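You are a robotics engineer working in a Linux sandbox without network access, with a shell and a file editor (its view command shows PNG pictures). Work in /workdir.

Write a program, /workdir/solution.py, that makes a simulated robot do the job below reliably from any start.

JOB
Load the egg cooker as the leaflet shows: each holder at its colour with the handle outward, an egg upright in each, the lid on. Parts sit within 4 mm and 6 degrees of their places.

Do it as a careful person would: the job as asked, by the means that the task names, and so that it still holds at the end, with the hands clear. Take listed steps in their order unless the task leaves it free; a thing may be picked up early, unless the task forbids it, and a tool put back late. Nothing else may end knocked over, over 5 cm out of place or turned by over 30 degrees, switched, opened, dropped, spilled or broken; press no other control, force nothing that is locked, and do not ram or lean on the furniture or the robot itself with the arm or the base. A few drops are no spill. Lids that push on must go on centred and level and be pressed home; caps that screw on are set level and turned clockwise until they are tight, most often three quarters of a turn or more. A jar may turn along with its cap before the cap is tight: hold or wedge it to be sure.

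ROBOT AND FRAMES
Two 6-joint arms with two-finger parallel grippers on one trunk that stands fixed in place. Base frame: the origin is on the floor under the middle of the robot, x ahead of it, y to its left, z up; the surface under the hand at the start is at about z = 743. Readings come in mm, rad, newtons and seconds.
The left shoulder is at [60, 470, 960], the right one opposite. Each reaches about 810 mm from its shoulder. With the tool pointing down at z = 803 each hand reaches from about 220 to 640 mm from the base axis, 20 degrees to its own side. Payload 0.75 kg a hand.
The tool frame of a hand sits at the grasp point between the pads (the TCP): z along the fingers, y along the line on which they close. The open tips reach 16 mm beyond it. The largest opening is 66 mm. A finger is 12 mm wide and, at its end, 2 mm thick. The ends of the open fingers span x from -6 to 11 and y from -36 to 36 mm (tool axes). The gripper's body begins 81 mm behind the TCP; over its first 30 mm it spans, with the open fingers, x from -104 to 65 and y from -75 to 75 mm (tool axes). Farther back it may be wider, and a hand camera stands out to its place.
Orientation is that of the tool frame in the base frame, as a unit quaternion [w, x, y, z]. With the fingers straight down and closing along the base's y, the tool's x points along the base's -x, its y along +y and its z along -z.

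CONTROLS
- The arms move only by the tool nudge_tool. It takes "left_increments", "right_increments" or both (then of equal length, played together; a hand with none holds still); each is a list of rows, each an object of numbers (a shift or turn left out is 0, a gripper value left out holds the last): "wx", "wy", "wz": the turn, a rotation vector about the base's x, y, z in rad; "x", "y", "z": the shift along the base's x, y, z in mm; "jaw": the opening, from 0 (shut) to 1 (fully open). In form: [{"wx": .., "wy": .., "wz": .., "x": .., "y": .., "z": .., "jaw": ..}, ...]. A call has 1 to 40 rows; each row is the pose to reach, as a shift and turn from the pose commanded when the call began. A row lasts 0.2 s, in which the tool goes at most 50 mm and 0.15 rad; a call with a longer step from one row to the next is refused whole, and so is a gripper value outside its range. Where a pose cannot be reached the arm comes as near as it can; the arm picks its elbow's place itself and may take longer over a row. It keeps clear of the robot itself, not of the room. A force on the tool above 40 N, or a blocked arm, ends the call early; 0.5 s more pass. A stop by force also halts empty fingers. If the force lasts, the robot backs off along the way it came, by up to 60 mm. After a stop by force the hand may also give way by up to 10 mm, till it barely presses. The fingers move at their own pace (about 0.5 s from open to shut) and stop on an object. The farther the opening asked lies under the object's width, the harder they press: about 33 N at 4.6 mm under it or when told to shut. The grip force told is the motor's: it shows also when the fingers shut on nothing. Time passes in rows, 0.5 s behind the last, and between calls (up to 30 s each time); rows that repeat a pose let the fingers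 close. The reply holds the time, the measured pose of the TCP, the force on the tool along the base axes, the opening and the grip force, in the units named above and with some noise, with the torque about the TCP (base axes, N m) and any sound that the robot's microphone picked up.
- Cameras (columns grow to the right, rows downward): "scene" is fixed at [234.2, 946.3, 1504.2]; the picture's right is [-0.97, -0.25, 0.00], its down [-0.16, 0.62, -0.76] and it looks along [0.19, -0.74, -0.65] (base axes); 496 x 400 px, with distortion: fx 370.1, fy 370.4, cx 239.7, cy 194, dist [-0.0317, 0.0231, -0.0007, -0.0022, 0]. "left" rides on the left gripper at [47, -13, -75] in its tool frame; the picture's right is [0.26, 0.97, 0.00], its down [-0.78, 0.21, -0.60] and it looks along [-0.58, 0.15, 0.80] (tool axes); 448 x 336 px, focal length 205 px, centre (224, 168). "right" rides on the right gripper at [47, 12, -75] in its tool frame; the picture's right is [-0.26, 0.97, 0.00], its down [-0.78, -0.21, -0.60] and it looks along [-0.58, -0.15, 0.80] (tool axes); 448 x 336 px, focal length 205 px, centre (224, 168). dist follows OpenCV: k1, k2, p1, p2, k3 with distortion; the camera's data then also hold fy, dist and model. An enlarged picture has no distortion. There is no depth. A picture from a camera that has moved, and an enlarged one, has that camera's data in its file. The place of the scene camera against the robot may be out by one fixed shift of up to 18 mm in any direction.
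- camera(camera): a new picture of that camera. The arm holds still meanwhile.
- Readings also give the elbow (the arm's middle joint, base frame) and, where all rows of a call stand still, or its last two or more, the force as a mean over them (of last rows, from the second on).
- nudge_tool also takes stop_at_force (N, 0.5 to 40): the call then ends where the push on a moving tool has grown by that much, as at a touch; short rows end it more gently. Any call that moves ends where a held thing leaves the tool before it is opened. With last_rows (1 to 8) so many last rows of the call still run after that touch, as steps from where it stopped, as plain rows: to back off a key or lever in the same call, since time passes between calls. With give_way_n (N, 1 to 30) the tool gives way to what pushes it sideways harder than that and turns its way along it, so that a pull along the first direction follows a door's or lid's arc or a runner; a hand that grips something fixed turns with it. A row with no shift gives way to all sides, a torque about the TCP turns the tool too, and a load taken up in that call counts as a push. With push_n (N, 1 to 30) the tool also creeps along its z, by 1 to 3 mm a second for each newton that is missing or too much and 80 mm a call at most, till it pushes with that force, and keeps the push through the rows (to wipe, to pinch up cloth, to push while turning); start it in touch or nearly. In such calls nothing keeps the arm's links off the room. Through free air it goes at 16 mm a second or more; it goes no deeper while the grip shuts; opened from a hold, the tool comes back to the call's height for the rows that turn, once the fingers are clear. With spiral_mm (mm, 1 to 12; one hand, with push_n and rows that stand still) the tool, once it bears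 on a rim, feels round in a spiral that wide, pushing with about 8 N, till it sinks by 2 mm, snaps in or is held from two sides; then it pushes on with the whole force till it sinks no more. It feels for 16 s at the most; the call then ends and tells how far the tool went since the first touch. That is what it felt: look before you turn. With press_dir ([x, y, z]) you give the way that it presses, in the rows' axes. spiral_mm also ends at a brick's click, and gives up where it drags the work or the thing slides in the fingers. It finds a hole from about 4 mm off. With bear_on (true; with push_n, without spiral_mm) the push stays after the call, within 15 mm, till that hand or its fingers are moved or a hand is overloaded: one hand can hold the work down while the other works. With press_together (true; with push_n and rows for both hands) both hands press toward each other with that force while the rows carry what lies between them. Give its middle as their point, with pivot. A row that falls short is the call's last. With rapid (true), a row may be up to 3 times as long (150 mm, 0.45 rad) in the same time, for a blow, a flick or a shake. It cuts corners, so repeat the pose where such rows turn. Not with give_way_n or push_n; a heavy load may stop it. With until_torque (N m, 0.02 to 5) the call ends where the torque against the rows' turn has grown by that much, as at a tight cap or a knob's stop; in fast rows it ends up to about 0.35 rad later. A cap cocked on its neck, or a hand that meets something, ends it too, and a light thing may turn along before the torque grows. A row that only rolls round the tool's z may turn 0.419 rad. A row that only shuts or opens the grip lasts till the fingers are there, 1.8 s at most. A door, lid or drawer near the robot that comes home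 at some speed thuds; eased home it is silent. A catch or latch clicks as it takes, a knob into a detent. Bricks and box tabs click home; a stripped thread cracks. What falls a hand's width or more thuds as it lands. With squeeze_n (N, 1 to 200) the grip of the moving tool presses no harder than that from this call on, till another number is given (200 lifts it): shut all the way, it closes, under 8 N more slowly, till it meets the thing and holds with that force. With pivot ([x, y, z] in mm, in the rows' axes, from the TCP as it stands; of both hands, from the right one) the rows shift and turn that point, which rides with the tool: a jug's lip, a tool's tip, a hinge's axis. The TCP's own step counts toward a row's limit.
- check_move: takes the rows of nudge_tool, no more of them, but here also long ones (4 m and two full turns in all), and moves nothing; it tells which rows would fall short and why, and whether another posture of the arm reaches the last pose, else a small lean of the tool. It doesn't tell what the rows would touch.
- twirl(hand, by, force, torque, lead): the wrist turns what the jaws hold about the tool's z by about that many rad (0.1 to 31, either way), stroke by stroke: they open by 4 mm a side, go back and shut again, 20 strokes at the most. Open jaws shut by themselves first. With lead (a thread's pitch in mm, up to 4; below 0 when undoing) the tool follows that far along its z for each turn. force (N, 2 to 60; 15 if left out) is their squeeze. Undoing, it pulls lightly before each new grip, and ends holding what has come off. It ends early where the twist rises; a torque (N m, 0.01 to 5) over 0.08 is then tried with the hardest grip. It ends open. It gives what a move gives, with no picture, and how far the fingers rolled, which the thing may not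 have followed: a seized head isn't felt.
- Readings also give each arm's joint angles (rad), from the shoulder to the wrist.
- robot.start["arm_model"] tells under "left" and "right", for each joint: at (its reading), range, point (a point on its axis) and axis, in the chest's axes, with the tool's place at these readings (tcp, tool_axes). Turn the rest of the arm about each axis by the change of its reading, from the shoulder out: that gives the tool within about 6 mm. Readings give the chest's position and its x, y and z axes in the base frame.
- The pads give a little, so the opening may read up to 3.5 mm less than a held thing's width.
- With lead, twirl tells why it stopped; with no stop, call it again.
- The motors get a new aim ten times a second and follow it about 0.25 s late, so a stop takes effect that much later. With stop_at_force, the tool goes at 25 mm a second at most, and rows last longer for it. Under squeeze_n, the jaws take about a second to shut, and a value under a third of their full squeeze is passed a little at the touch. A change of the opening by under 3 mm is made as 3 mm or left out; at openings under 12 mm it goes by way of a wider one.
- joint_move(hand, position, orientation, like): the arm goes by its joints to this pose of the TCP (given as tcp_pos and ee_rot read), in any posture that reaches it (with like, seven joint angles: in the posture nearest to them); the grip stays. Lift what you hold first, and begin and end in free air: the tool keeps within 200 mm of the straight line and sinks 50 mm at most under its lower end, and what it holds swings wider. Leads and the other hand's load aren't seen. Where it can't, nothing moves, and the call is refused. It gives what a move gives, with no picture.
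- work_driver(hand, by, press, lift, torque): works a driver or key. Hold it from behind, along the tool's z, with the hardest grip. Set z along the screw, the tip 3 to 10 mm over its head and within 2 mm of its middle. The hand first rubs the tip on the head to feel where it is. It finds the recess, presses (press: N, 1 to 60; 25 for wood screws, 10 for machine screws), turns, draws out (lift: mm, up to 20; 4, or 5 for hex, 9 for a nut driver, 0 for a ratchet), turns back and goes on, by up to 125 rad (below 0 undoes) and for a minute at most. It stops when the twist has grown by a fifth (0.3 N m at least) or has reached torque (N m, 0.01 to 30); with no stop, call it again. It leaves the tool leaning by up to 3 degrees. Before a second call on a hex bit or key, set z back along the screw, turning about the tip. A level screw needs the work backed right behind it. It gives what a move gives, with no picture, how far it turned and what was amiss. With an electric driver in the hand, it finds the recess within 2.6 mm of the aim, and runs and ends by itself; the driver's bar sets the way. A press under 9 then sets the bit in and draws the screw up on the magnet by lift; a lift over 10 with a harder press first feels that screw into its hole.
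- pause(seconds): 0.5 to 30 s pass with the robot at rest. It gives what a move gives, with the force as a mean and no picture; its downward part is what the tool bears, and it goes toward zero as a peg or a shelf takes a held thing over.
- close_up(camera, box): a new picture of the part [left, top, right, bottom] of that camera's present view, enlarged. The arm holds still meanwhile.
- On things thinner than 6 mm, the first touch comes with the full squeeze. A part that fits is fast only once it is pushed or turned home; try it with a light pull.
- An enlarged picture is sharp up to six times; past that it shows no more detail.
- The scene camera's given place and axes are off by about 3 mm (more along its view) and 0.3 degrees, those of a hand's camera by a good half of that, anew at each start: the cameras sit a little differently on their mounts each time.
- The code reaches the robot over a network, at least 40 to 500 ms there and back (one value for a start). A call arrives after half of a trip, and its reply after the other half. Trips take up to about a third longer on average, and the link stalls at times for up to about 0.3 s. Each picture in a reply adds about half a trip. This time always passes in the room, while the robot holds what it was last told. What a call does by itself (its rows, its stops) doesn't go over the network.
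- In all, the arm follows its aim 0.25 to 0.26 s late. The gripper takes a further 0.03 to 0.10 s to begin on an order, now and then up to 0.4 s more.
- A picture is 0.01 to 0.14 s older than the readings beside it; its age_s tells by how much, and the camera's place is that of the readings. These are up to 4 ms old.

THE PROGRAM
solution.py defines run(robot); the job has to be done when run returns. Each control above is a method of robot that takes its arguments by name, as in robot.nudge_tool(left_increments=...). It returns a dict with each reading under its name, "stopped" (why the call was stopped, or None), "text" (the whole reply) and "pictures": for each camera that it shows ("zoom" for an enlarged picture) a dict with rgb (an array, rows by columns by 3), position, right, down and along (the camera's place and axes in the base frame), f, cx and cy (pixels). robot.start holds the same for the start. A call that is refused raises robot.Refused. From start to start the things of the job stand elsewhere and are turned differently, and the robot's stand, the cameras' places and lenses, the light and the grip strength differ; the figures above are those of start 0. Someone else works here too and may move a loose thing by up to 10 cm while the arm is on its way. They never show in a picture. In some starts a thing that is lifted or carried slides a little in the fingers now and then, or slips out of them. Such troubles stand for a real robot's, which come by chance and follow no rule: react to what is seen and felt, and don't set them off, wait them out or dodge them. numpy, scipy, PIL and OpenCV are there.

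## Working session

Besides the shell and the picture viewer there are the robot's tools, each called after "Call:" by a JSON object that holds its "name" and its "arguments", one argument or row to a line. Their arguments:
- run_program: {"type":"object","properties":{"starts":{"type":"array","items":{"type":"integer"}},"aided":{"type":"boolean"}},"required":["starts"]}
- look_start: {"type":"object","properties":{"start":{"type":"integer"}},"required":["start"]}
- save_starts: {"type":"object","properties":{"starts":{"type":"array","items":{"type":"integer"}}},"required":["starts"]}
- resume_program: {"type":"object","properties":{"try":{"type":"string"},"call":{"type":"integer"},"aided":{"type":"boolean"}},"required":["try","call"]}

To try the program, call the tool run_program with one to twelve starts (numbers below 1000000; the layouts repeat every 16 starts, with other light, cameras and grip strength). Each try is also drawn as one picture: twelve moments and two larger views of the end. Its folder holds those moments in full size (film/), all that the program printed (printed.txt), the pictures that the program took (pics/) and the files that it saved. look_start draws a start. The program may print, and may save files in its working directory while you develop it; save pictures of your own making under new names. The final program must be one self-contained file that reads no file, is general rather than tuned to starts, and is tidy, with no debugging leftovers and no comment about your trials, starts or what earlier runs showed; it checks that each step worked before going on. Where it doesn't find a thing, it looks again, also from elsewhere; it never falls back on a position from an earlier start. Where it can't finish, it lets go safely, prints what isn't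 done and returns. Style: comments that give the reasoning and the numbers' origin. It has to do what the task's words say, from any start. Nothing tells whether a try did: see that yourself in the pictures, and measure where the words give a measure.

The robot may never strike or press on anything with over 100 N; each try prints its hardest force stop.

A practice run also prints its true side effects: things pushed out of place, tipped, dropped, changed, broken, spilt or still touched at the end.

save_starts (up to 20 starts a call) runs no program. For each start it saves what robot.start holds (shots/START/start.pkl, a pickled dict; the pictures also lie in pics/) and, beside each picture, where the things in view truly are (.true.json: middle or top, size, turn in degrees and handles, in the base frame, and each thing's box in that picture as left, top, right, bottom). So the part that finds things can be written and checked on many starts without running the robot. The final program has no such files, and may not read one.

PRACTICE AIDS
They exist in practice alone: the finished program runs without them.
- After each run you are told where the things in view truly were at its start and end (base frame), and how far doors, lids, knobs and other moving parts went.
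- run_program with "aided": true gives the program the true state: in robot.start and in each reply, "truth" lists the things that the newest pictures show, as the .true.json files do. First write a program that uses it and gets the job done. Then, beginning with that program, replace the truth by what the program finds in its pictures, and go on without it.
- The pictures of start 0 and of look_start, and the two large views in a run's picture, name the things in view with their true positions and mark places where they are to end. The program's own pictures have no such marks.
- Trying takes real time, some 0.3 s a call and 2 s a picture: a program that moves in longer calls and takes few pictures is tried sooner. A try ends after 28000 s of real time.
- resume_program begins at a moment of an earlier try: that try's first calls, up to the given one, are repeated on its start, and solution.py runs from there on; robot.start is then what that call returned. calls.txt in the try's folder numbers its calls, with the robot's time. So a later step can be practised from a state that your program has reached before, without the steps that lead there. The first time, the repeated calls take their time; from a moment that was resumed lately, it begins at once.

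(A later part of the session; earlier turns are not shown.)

Call:
{"name": "run_program", "arguments": {
  "starts": [17,18,20,22,24,28,29,3,11,15],
  "aided": true
}}

```text
start 17: the program ran to its end; ended at 2138 s after 1135 calls; force stops 0; side effects: none; picture: runs/033_start17/film.png
truly, at the start (base frame, mm): element guard middle [301.0, 368.0, 753.0], turned 134.0 degrees; holder grid middle [568.0, 422.0, 762.0], turned 104.0 degrees; red egg holder middle [676.0, -178.0, 793.0], turned 98.0 degrees; brown egg middle [592.0, -279.0, 770.0], turned -79.0 degrees; yellow egg holder middle [412.0, -64.0, 793.0], turned 84.0 degrees; brown egg middle [605.0, -344.0, 770.0], turned -79.0 degrees; green egg holder middle [527.0, -122.0, 793.0], turned 105.0 degrees; brown egg middle [657.0, -266.0, 770.0], turned -79.0 degrees; blue egg holder middle [461.0, -259.0, 793.0], turned -79.0 degrees; brown egg middle [599.0, -435.0, 764.0], turned -138.0 degrees; white egg holder middle [600.0, -62.0, 793.0], turned -101.0 degrees; brown egg middle [722.0, -254.0, 770.0], turned -79.0 degrees; black egg holder middle [327.0, -150.0, 793.0], turned 52.0 degrees; brown egg middle [735.0, -318.0, 770.0], turned -79.0 degrees; cooker lid middle [314.0, 619.0, 752.0], turned -9.0 degrees
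truly, at the end (base frame, mm): element guard middle [485.0, 123.0, 783.0], turned 103.0 degrees; holder grid middle [483.0, 123.0, 804.0], turned 103.0 degrees; red egg holder middle [424.0, 182.0, 835.0], turned 103.0 degrees; brown egg middle [504.0, 200.0, 812.0], turned 43.0 degrees; yellow egg holder middle [442.0, 114.0, 835.0], turned 103.0 degrees; brown egg middle [521.0, 133.0, 812.0], turned 8.0 degrees; green egg holder middle [459.0, 46.0, 835.0], turned 103.0 degrees; brown egg middle [463.0, 47.0, 812.0], turned -71.0 degrees; blue egg holder middle [509.0, 201.0, 835.0], turned -77.0 degrees; brown egg middle [535.0, 65.0, 812.0], turned -95.0 degrees; white egg holder middle [526.0, 134.0, 835.0], turned -77.0 degrees; brown egg middle [429.0, 183.0, 812.0], turned -170.0 degrees; black egg holder middle [540.0, 66.0, 835.0], turned -77.0 degrees; brown egg middle [446.0, 115.0, 812.0], turned -146.0 degrees; cooker lid middle [484.0, 123.0, 856.0], turned -77.0 degrees
The egg cooker is loaded.
END offset [ 4.   2.2 -0.3] guard:2.1/0 grid:1.0/0 holder:2.0/0,0.2/0,1.4/0,2.6/0,1.7/0,0.1/0 egg:2.2/2,0.1/1,1.4/1,1.7/0,0.9/0,0.1/2 lid:1.3/0

start 18: the program crashed; ended at 3603 s after 1195 calls; force stops 0; side effects: eg holder blue is still touched; picture: runs/033_start18/film.png
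truly, at the start (base frame, mm): element guard middle [362.0, 441.0, 763.0], turned 1.0 degrees; holder grid middle [782.0, 425.0, 772.0], turned -94.0 degrees; red egg holder middle [611.0, -190.0, 803.0], turned 75.0 degrees; brown egg middle [520.0, -278.0, 781.0], turned -94.0 degrees; yellow egg holder middle [397.0, 9.0, 803.0], turned 114.0 degrees; brown egg middle [515.0, -343.0, 781.0], turned -94.0 degrees; green egg holder middle [621.0, -105.0, 803.0], turned 97.0 degrees; brown egg middle [586.0, -282.0, 781.0], turned -94.0 degrees; blue egg holder middle [426.0, -223.0, 803.0], turned -109.0 degrees; brown egg middle [581.0, -348.0, 781.0], turned -94.0 degrees; white egg holder middle [494.0, -35.0, 803.0], turned -95.0 degrees; brown egg middle [773.0, -265.0, 775.0], turned -6.0 degrees; black egg holder middle [474.0, -136.0, 803.0], turned -48.0 degrees; brown egg middle [778.0, -331.0, 775.0], turned 101.0 degrees; cooker lid middle [741.0, 623.0, 762.0], turned 7.0 degrees
truly, at the end (base frame, mm): element guard middle [553.0, 145.0, 793.0], turned -92.0 degrees; holder grid middle [553.0, 144.0, 814.0], turned -92.0 degrees; red egg holder middle [611.0, -190.0, 803.0], turned 75.0 degrees; brown egg middle [520.0, -278.0, 781.0], turned -94.0 degrees; yellow egg holder middle [397.0, 9.0, 803.0], turned 114.0 degrees; brown egg middle [515.0, -343.0, 781.0], turned -94.0 degrees; green egg holder middle [621.0, -105.0, 803.0], turned 97.0 degrees; brown egg middle [586.0, -282.0, 781.0], turned -94.0 degrees; blue egg holder middle [223.0, -46.0, 805.0], turned 123.0 degrees; brown egg middle [581.0, -348.0, 781.0], turned -94.0 degrees; white egg holder middle [597.0, 143.0, 845.0], turned -92.0 degrees; brown egg middle [773.0, -265.0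, 775.0], turned -6.0 degrees; black egg holder middle [595.0, 72.0, 845.0], turned -91.0 degrees; brown egg middle [778.0, -331.0, 775.0], turned 101.0 degrees; cooker lid middle [741.0, 623.0, 762.0], turned 7.0 degrees; leaflet middle [809.0, 40.0, 879.0], turned -86.0 degrees
Trouble: the element guard is no longer where it was
Trouble: the left arm did not finish its move: stopped in row 7 (left hand): the held thing left the tool; the commanded pose is now the measured one
Trouble: the holder for the blue mark is not found
Trouble: the holder for the blue mark is not found
Trouble: the holder for the blue mark is not found
Trouble: the holder for the blue mark is not found
Traceback (most recent call last):
  File "solution.py", line 2056, in run
    job.load()
    ~~~~~~~~^^
  File "solution.py", line 2029, in load
    self.attempt(self.review, stage)
    ~~~~~~~~~~~~^^^^^^^^^^^^^^^^^^^^
  File "solution.py", line 2012, in attempt
    return action(*arguments)
  File "solution.py", line 1985, in review
    for view in self.lookout.tour(self.cooker.pose[:3, 3] + (0, 0, RIM), 3):
                ~~~~~~~~~~~~~~~~~^^^^^^^^^^^^^^^^^^^^^^^^^^^^^^^^^^^^^^^^^^
  File "solution.py", line 1485, in tour
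    self.planner.travel(arm, posture, 66)
    ~~~~~~~~~~~~~~~~~~~^^^^^^^^^^^^^^^^^^
  File "solution.py", line 1449, in travel
    arm.follow(self.route(arm, joints), 25 if arm.held else 36, opening)
    ~~~~~~~~~~^^^^^^^^^^^^^^^^^^^^^^^^^^^^^^^^^^^^^^^^^^^^^^^^^^^^^^^^^^
  File "solution.py", line 1098, in follow
    self.send(part, opening)
    ~~~~~~~~~^^^^^^^^^^^^^^^
  File "solution.py", line 1072, in send
    debug_send(self, commands, opening, options)  # DEBUG
    ~~~~~~~~~~^^^^^^^^^^^^^^^^^^^^^^^^^^^^^^^^^^
  File "solution.py", line 2168, in debug_send
    if r['time'] > DBG.get('cap', 1e9): raise RuntimeError('time cap of the practice run')
                                        ^^^^^^^^^^^^^^^^^^^^^^^^^^^^^^^^^^^^^^^^^^^^^^^^^^
RuntimeError: time cap of the practice run

start 20: the program ran to its end; ended at 2680 s after 1483 calls; force stops 0; side effects: none; picture: runs/033_start20/film.png
truly, at the start (base frame, mm): element guard middle [458.0, 383.0, 756.0], turned 16.0 degrees; holder grid middle [691.0, 413.0, 765.0], turned -70.0 degrees; red egg holder middle [629.0, -208.0, 796.0], turned 98.0 degrees; brown egg middle [534.0, -316.0, 774.0], turned -82.0 degrees; yellow egg holder middle [391.0, -81.0, 796.0], turned 145.0 degrees; brown egg middle [643.0, -453.0, 768.0], turned 69.0 degrees; green egg holder middle [521.0, -107.0, 796.0], turned -54.0 degrees; brown egg middle [599.0, -306.0, 774.0], turned -82.0 degrees; blue egg holder middle [506.0, -233.0, 796.0], turned 120.0 degrees; brown egg middle [609.0, -372.0, 774.0], turned -82.0 degrees; white egg holder middle [626.0, -65.0, 796.0], turned -84.0 degrees; brown egg middle [665.0, -297.0, 774.0], turned -82.0 degrees; black egg holder middle [389.0, -190.0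, 796.0], turned 78.0 degrees; brown egg middle [783.0, -377.0, 768.0], turned -17.0 degrees; cooker lid middle [454.0, 615.0, 755.0], turned 30.0 degrees; egg board middle [604.0, -339.0, 749.0], turned -82.0 degrees
truly, at the end (base frame, mm): element guard middle [519.0, 104.0, 786.0], turned -79.0 degrees; holder grid middle [518.0, 106.0, 807.0], turned -79.0 degrees; red egg holder middle [463.0, 166.0, 838.0], turned 101.0 degrees; brown egg middle [571.0, 45.0, 815.0], turned -48.0 degrees; yellow egg holder middle [476.0, 96.0, 838.0], turned 101.0 degrees; brown egg middle [495.0, 30.0, 815.0], turned 40.0 degrees; green egg holder middle [491.0, 29.0, 838.0], turned 101.0 degrees; brown egg middle [543.0, 182.0, 815.0], turned 36.0 degrees; blue egg holder middle [548.0, 183.0, 838.0], turned -79.0 degrees; brown egg middle [557.0, 114.0, 815.0], turned -9.0 degrees; white egg holder middle [562.0, 115.0, 838.0], turned -79.0 degrees; brown egg middle [480.0, 97.0, 815.0], turned 175.0 degrees; black egg holder middle [576.0, 46.0, 838.0], turned -79.0 degrees; brown egg middle [468.0, 167.0, 815.0], turned -88.0 degrees; cooker lid middle [519.0, 105.0, 859.0], turned -79.0 degrees
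Trouble: the left arm did not finish its move: stopped in row 13 (left hand): the held thing left the tool; the commanded pose is now the measured one
Trouble: the yellow holder does not go down into its place
Trouble: the left arm did not finish its move: stopped in row 5 (left hand): the held thing left the tool; the commanded pose is now the measured one
The egg cooker is loaded.
END offset [5.3 0.7 0.2] guard:1.9/0 grid:1.0/0 holder:0.4/0,0.6/0,0.6/0,1.6/0,1.4/0,0.7/0 egg:0.3/1,0.6/2,0.7/2,0.8/2,1.5/2,0.8/1 lid:0.9/0

start 22: the program ran to its end; ended at 2203 s after 1218 calls; force stops 0; side effects: none; picture: runs/033_start22/film.png
truly, at the start (base frame, mm): element guard middle [458.0, 400.0, 762.0], turned -114.0 degrees; holder grid middle [747.0, 425.0, 771.0], turned -158.0 degrees; red egg holder middle [595.0, -194.0, 802.0], turned 101.0 degrees; brown egg middle [547.0, -299.0, 779.0], turned -84.0 degrees; yellow egg holder middle [364.0, 39.0, 802.0], turned -138.0 degrees; brown egg middle [470.0, -420.0, 773.0], turned 153.0 degrees; green egg holder middle [585.0, -119.0, 802.0], turned 94.0 degrees; brown egg middle [613.0, -291.0, 779.0], turned -84.0 degrees; blue egg holder middle [450.0, -252.0, 802.0], turned -92.0 degrees; brown egg middle [631.0, -436.0, 773.0], turned 13.0 degrees; white egg holder middle [617.0, -37.0, 802.0], turned 124.0 degrees; brown egg middle [678.0, -284.0, 779.0], turned -84.0 degrees; black egg holder middle [399.0, -98.0, 802.0], turned -96.0 degrees; brown egg middle [774.0, -363.0, 773.0], turned -60.0 degrees; cooker lid middle [408.0, 620.0, 761.0], turned 0.0 degrees; egg board middle [616.0, -324.0, 755.0], turned -84.0 degrees
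truly, at the end (base frame, mm): element guard middle [516.0, 129.0, 792.0], turned 95.0 degrees; holder grid middle [517.0, 129.0, 813.0], turned 96.0 degrees; red egg holder middle [468.0, 194.0, 844.0], turned 96.0 degrees; brown egg middle [555.0, 131.0, 821.0], turned -29.0 degrees; yellow egg holder middle [473.0, 124.0, 844.0], turned 96.0 degrees; brown egg middle [563.0, 63.0, 821.0], turned 174.0 degrees; green egg holder middle [481.0, 55.0, 844.0], turned 95.0 degrees; brown egg middle [485.0, 56.0, 821.0], turned -116.0 degrees; blue egg holder middle [553.0, 202.0, 844.0], turned -84.0 degrees; brown egg middle [549.0, 202.0, 821.0], turned 120.0 degrees; white egg holder middle [560.0, 132.0, 844.0], turned -84.0 degrees; brown egg middle [478.0, 125.0, 821.0], turned -150.0 degrees; black egg holder middle [568.0, 63.0, 844.0], turned -84.0 degrees; brown egg middle [473.0, 194.0, 821.0], turned -152.0 degrees; cooker lid middle [518.0, 128.0, 865.0], turned -84.0 degrees
The egg cooker is loaded.
END offset [-0.2  5.2 -0.4] guard:1.1/0 grid:0.4/0 holder:0.7/0,1.0/0,1.3/0,1.3/0,0.5/0,1.4/0 egg:0.8/2,1.5/1,0.3/1,0.8/2,0.2/1,1.5/3 lid:1.2/0

start 24: the program ran to its end; ended at 2077 s after 1189 calls; force stops 0; side effects: none; picture: runs/033_start24/film.png
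truly, at the start (base frame, mm): element guard middle [408.0, 433.0, 754.0], turned 0.0 degrees; holder grid middle [718.0, 465.0, 763.0], turned -82.0 degrees; red egg holder middle [581.0, -134.0, 794.0], turned 87.0 degrees; brown egg middle [426.0, -305.0, 765.0], turned -30.0 degrees; yellow egg holder middle [365.0, 98.0, 794.0], turned -80.0 degrees; brown egg middle [515.0, -285.0, 771.0], turned -92.0 degrees; green egg holder middle [463.0, 4.0, 794.0], turned 61.0 degrees; brown egg middle [583.0, -222.0, 771.0], turned -92.0 degrees; blue egg holder middle [327.0, -136.0, 794.0], turned 71.0 degrees; brown egg middle [468.0, -403.0, 765.0], turned 1.0 degrees; white egg holder middle [571.0, -1.0, 794.0], turned -59.0 degrees; brown egg middle [649.0, -225.0, 771.0], turned -92.0 degrees; black egg holder middle [416.0, -101.0, 794.0], turned -96.0 degrees; brown egg middle [647.0, -291.0, 771.0], turned -92.0 degrees; cooker lid middle [517.0, 664.0, 753.0], turned -6.0 degrees
truly, at the end (base frame, mm): element guard middle [512.0, 204.0, 784.0], turned 89.0 degrees; holder grid middle [512.0, 204.0, 805.0], turned -91.0 degrees; red egg holder middle [470.0, 276.0, 836.0], turned 89.0 degrees; brown egg middle [550.0, 133.0, 813.0], turned -7.0 degrees; yellow egg holder middle [468.0, 206.0, 836.0], turned 89.0 degrees; brown egg middle [553.0, 274.0, 813.0], turned 12.0 degrees; green egg holder middle [468.0, 134.0, 836.0], turned 88.0 degrees; brown egg middle [472.0, 134.0, 813.0], turned -171.0 degrees; blue egg holder middle [558.0, 274.0, 836.0], turned -91.0 degrees; brown egg middle [550.0, 203.0, 813.0], turned 34.0 degrees; white egg holder middle [555.0, 203.0, 836.0], turned -91.0 degrees; brown egg middle [474.0, 276.0, 813.0],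 turned -150.0 degrees; black egg holder middle [554.0, 133.0, 836.0], turned -91.0 degrees; brown egg middle [473.0, 206.0, 813.0], turned 168.0 degrees; cooker lid middle [513.0, 203.0, 857.0], turned -91.0 degrees
Trouble: the left arm did not finish its move: stopped in row 17 (left hand): the held thing left the tool; the commanded pose is now the measured one
The egg cooker is loaded.
END offset [ 1.3 -4.7 -1.2] guard:0.0/0 grid:0.0/0 holder:1.2/0,1.1/0,1.2/0,1.1/0,1.4/0,1.8/0 egg:0.5/2,1.1/1,1.2/1,0.5/2,1.5/1,1.5/1 lid:1.4/0

start 28: the program ran to its end; ended at 2480 s after 1227 calls; force stops 0; side effects: none; picture: runs/033_start28/film.png
truly, at the start (base frame, mm): element guard middle [525.0, 432.0, 748.0], turned 159.0 degrees; holder grid middle [745.0, 417.0, 757.0], turned -90.0 degrees; red egg holder middle [589.0, -203.0, 788.0], turned 73.0 degrees; brown egg middle [514.0, -304.0, 765.0], turned -116.0 degrees; yellow egg holder middle [315.0, 135.0, 788.0], turned 2.0 degrees; brown egg middle [485.0, -364.0, 765.0], turned -116.0 degrees; green egg holder middle [531.0, -104.0, 788.0], turned 74.0 degrees; brown egg middle [573.0, -333.0, 765.0], turned -116.0 degrees; blue egg holder middle [509.0, -176.0, 788.0], turned -94.0 degrees; brown egg middle [544.0, -392.0, 765.0], turned -116.0 degrees; white egg holder middle [556.0, -28.0, 788.0], turned -91.0 degrees; brown egg middle [753.0, -293.0, 759.0], turned -44.0 degrees; black egg holder middle [302.0, -30.0, 788.0], turned -29.0 degrees; brown egg middle [604.0, -421.0, 765.0], turned -116.0 degrees; cooker lid middle [551.0, 649.0, 747.0], turned -177.0 degrees; egg board middle [559.0, -363.0, 741.0], turned -116.0 degrees
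truly, at the end (base frame, mm): element guard middle [560.0, 147.0, 778.0], turned 86.0 degrees; holder grid middle [559.0, 146.0, 799.0], turned -94.0 degrees; red egg holder middle [520.0, 219.0, 830.0], turned 86.0 degrees; brown egg middle [596.0, 143.0, 807.0], turned -61.0 degrees; yellow egg holder middle [517.0, 147.0, 830.0], turned 86.0 degrees; brown egg middle [592.0, 72.0, 807.0], turned -80.0 degrees; green egg holder middle [512.0, 79.0, 830.0], turned 86.0 degrees; brown egg middle [517.0, 79.0, 807.0], turned -170.0 degrees; blue egg holder middle [608.0, 213.0, 830.0], turned -95.0 degrees; brown egg middle [603.0, 213.0, 807.0], turned -1.0 degrees; white egg holder middle [601.0, 142.0, 830.0], turned -94.0 degrees; brown egg middle [525.0, 218.0, 807.0], turned -149.0 degrees; black egg holder middle [597.0, 72.0, 830.0], turned -94.0 degrees; brown egg middle [522.0, 147.0, 807.0], turned 128.0 degrees; cooker lid middle [561.0, 146.0, 851.0], turned 85.0 degrees
The egg cooker is loaded.
END offset [-0.1  1.  -1.1] guard:1.8/0 grid:0.4/0 holder:0.6/0,1.6/0,0.9/0,2.6/0,3.1/0,0.3/0 egg:1.0/1,1.6/1,0.5/1,2.6/1,2.8/1,0.6/4 lid:2.3/0

start 29: the program ran to its end; ended at 2225 s after 1278 calls; force stops 0; side effects: none; picture: runs/033_start29/film.png
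truly, at the start (base frame, mm): element guard middle [400.0, 402.0, 756.0], turned -16.0 degrees; holder grid middle [769.0, 363.0, 765.0], turned -129.0 degrees; red egg holder middle [568.0, -255.0, 796.0], turned 89.0 degrees; brown egg middle [284.0, -343.0, 768.0], turned -37.0 degrees; yellow egg holder middle [332.0, -19.0, 796.0], turned -2.0 degrees; brown egg middle [317.0, -424.0, 768.0], turned 86.0 degrees; green egg holder middle [626.0, -179.0, 796.0], turned 81.0 degrees; brown egg middle [597.0, -341.0, 774.0], turned -99.0 degrees; blue egg holder middle [450.0, -276.0, 796.0], turned 1.0 degrees; brown egg middle [559.0, -490.0, 768.0], turned 24.0 degrees; white egg holder middle [590.0, -77.0, 796.0], turned 115.0 degrees; brown egg middle [663.0, -351.0, 774.0], turned -99.0 degrees; black egg holder middle [417.0, -130.0, 796.0], turned -96.0 degrees; brown egg middle [653.0, -416.0, 774.0], turned -99.0 degrees; cooker lid middle [590.0, 638.0, 755.0], turned 158.0 degrees; egg board middle [592.0, -374.0, 749.0], turned -99.0 degrees
truly, at the end (base frame, mm): element guard middle [546.0, 90.0, 786.0], turned 85.0 degrees; holder grid middle [544.0, 90.0, 807.0], turned 86.0 degrees; red egg holder middle [507.0, 163.0, 838.0], turned 86.0 degrees; brown egg middle [577.0, 17.0, 815.0], turned -25.0 degrees; yellow egg holder middle [500.0, 93.0, 838.0], turned 85.0 degrees; brown egg middle [583.0, 87.0, 815.0], turned 123.0 degrees; green egg holder middle [496.0, 24.0, 838.0], turned 86.0 degrees; brown egg middle [501.0, 24.0, 815.0], turned -59.0 degrees; blue egg holder middle [593.0, 156.0, 838.0], turned -94.0 degrees; brown egg middle [589.0, 156.0, 815.0], turned 130.0 degrees; white egg holder middle [587.0, 87.0, 838.0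], turned -94.0 degrees; brown egg middle [511.0, 162.0, 815.0], turned 77.0 degrees; black egg holder middle [581.0, 17.0, 838.0], turned -94.0 degrees; brown egg middle [505.0, 93.0, 815.0], turned -138.0 degrees; cooker lid middle [547.0, 90.0, 859.0], turned 85.0 degrees
Trouble: the holder grid is no longer where it was
The egg cooker is loaded.
END offset [-2.1 -4.5 -0.5] guard:1.9/0 grid:0.1/0 holder:1.4/0,1.1/0,0.6/0,1.3/0,0.5/0,1.2/0 egg:0.5/2,0.1/2,0.8/2,1.5/2,0.3/2,0.9/0 lid:2.9/0

start 3: the program ran to its end; ended at 2343 s after 1192 calls; force stops 0; side effects: none; picture: runs/033_start3/film.png
truly, at the start (base frame, mm): element guard middle [311.0, 236.0, 755.0], turned -110.0 degrees; holder grid middle [552.0, 350.0, 764.0], turned -111.0 degrees; red egg holder middle [637.0, -292.0, 795.0], turned 96.0 degrees; brown egg middle [582.0, -388.0, 773.0], turned -79.0 degrees; yellow egg holder middle [371.0, -92.0, 795.0], turned -179.0 degrees; brown egg middle [412.0, -437.0, 767.0], turned -95.0 degrees; green egg holder middle [621.0, -183.0, 795.0], turned 77.0 degrees; brown egg middle [647.0, -375.0, 773.0], turned -79.0 degrees; blue egg holder middle [352.0, -182.0, 795.0], turned 152.0 degrees; brown egg middle [660.0, -439.0, 773.0], turned -79.0 degrees; white egg holder middle [626.0, -94.0, 795.0], turned -170.0 degrees; brown egg middle [712.0, -362.0, 773.0], turned -79.0 degrees; black egg holder middle [479.0, -151.0, 795.0], turned -163.0 degrees; brown egg middle [725.0, -426.0, 773.0], turned -79.0 degrees; cooker lid middle [593.0, 563.0, 754.0], turned 13.0 degrees
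truly, at the end (base frame, mm): element guard middle [516.0, 65.0, 785.0], turned -82.0 degrees; holder grid middle [515.0, 65.0, 806.0], turned 98.0 degrees; red egg holder middle [462.0, 128.0, 837.0], turned 98.0 degrees; brown egg middle [555.0, 70.0, 814.0], turned -3.0 degrees; yellow egg holder middle [473.0, 60.0, 837.0], turned 98.0 degrees; brown egg middle [564.0, 2.0, 814.0], turned -77.0 degrees; green egg holder middle [483.0, -8.0, 837.0], turned 98.0 degrees; brown egg middle [545.0, 139.0, 814.0], turned 46.0 degrees; blue egg holder middle [550.0, 140.0, 837.0], turned -82.0 degrees; brown egg middle [488.0, -8.0, 814.0], turned -81.0 degrees; white egg holder middle [559.0, 71.0, 837.0], turned -82.0 degrees; brown egg middle [478.0, 61.0, 814.0], turned -26.0 degrees; black egg holder middle [568.0, 2.0, 837.0], turned -82.0 degrees; brown egg middle [466.0, 128.0, 814.0], turned 161.0 degrees; cooker lid middle [518.0, 64.0, 858.0], turned -82.0 degrees
Trouble: the lid is no longer where it was
The egg cooker is loaded.
END offset [-3.8 -0.9  1.1] guard:0.0/0 grid:1.1/0 holder:1.6/0,0.8/0,0.3/0,2.6/0,1.3/0,1.0/0 egg:1.1/2,0.5/2,0.7/1,2.0/1,1.6/0,2.0/3 lid:1.9/0

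start 11: the program ran to its end; ended at 2131 s after 1337 calls; force stops 0; side effects: none; picture: runs/033_start11/film.png
truly, at the start (base frame, mm): element guard middle [405.0, 359.0, 763.0], turned -120.0 degrees; holder grid middle [729.0, 399.0, 772.0], turned -170.0 degrees; red egg holder middle [588.0, -230.0, 803.0], turned 99.0 degrees; brown egg middle [590.0, -338.0, 780.0], turned -90.0 degrees; yellow egg holder middle [349.0, 77.0, 803.0], turned -68.0 degrees; brown egg middle [496.0, -311.0, 774.0], turned -62.0 degrees; green egg holder middle [631.0, -122.0, 803.0], turned 94.0 degrees; brown egg middle [656.0, -338.0, 780.0], turned -90.0 degrees; blue egg holder middle [374.0, -197.0, 803.0], turned 170.0 degrees; brown egg middle [656.0, -404.0, 780.0], turned -90.0 degrees; white egg holder middle [624.0, -45.0, 803.0], turned -90.0 degrees; brown egg middle [722.0, -338.0, 780.0], turned -90.0 degrees; black egg holder middle [457.0, -111.0, 803.0], turned -69.0 degrees; brown egg middle [722.0, -404.0, 780.0], turned -90.0 degrees; cooker lid middle [608.0, 601.0, 762.0], turned -169.0 degrees
truly, at the end (base frame, mm): element guard middle [553.0, 129.0, 793.0], turned 88.0 degrees; holder grid middle [552.0, 128.0, 814.0], turned 88.0 degrees; red egg holder middle [511.0, 201.0, 845.0], turned 88.0 degrees; brown egg middle [591.0, 127.0, 822.0], turned -49.0 degrees; yellow egg holder middle [509.0, 130.0, 845.0], turned 88.0 degrees; brown egg middle [587.0, 58.0, 822.0], turned -27.0 degrees; green egg holder middle [508.0, 60.0, 845.0], turned 88.0 degrees; brown egg middle [512.0, 60.0, 822.0], turned -108.0 degrees; blue egg holder middle [598.0, 196.0, 845.0], turned -92.0 degrees; brown egg middle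 [593.0, 196.0, 822.0], turned 35.0 degrees; white egg holder middle [595.0, 126.0, 845.0], turned -92.0 degrees; brown egg middle [516.0, 201.0, 822.0], turned 172.0 degrees; black egg holder middle [592.0, 58.0, 845.0], turned -92.0 degrees; brown egg middle [513.0, 130.0, 822.0], turned -180.0 degrees; cooker lid middle [555.0, 127.0, 866.0], turned 87.0 degrees
Trouble: the holder grid is no longer where it was
The egg cooker is loaded.
END offset [-8.   6.1  0.3] guard:1.3/0 grid:0.2/0 holder:2.0/0,0.9/0,1.3/0,3.5/0,1.1/0,0.9/0 egg:1.7/1,0.7/2,1.4/2,2.4/2,0.1/1,1.1/1 lid:3.3/0

start 15: the program ran to its end; ended at 3125 s after 1607 calls; force stops 0; side effects: none; picture: runs/033_start15/film.png
truly, at the start (base frame, mm): element guard middle [325.0, 354.0, 761.0], turned -129.0 degrees; holder grid middle [659.0, 376.0, 770.0], turned -88.0 degrees; red egg holder middle [609.0, -266.0, 801.0], turned 116.0 degrees; brown egg middle [468.0, -382.0, 778.0], turned -91.0 degrees; yellow egg holder middle [305.0, -33.0, 801.0], turned 113.0 degrees; brown egg middle [466.0, -448.0, 778.0], turned -91.0 degrees; green egg holder middle [637.0, -149.0, 801.0], turned 106.0 degrees; brown egg middle [534.0, -384.0, 778.0], turned -91.0 degrees; blue egg holder middle [348.0, -166.0, 801.0], turned -147.0 degrees; brown egg middle [532.0, -450.0, 778.0], turned -91.0 degrees; white egg holder middle [675.0, -41.0, 801.0], turned 60.0 degrees; brown egg middle [600.0, -385.0, 778.0], turned -91.0 degrees; black egg holder middle [488.0, -146.0, 801.0], turned 84.0 degrees; brown egg middle [711.0, -322.0, 772.0], turned -101.0 degrees; cooker lid middle [536.0, 576.0, 760.0], turned -11.0 degrees; egg board middle [533.0, -417.0, 754.0], turned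 -91.0 degrees
truly, at the end (base frame, mm): element guard middle [528.0, 87.0, 791.0], turned 89.0 degrees; holder grid middle [526.0, 86.0, 812.0], turned -90.0 degrees; red egg holder middle [485.0, 156.0, 843.0], turned 90.0 degrees; brown egg middle [564.0, 86.0, 820.0], turned -34.0 degrees; yellow egg holder middle [483.0, 86.0, 843.0], turned 89.0 degrees; brown egg middle [565.0, 16.0, 820.0], turned -71.0 degrees; green egg holder middle [483.0, 15.0, 843.0], turned 90.0 degrees; brown egg middle [488.0, 15.0, 820.0], turned -114.0 degrees; blue egg holder middle [570.0, 156.0, 843.0], turned -89.0 degrees; brown egg middle [565.0, 156.0, 820.0], turned 7.0 degrees; white egg holder middle [569.0, 86.0, 843.0], turned -90.0 degrees; brown egg middle [487.0, 86.0, 820.0], turned -127.0 degrees; black egg holder middle [570.0, 16.0, 843.0], turned -91.0 degrees; brown egg middle [489.0, 156.0, 820.0], turned 127.0 degrees; cooker lid middle [527.0, 87.0, 864.0], turned -91.0 degrees
Trouble: the element guard is not found
Trouble: the element guard is not found
The egg cooker is loaded.
END offset [-5.6 -0.6 -0.8] guard:1.5/0 grid:0.7/0 holder:0.2/0,1.6/0,1.2/0,1.9/0,0.7/0,2.0/0 egg:0.2/1,1.6/0,1.2/1,1.9/1,0.9/1,1.1/1 lid:0.9/0
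```

```bash
cd /workdir; ls; wc -l parts/*; ls runs | tail -15
```

```text
build.py
dev
mont.py
parts
parts_v1
parts_v2
parts_v3
pics
runs
shots
solution.py
start0
v
    89 parts/1_geometry.py
   282 parts/2_shapes.py
   203 parts/3_vision.py
   313 parts/4_belief.py
   263 parts/5_arm.py
   301 parts/6_plan.py
   144 parts/7_look.py
   247 parts/8_transfer.py
   217 parts/9_job.py
   113 parts/debug.py
  2172 total
029_start5
029_start9
030_start5
031_start5
032_start5
033_start11
033_start15
033_start17
033_start18
033_start20
033_start22
033_start24
033_start28
033_start29
033_start3
```

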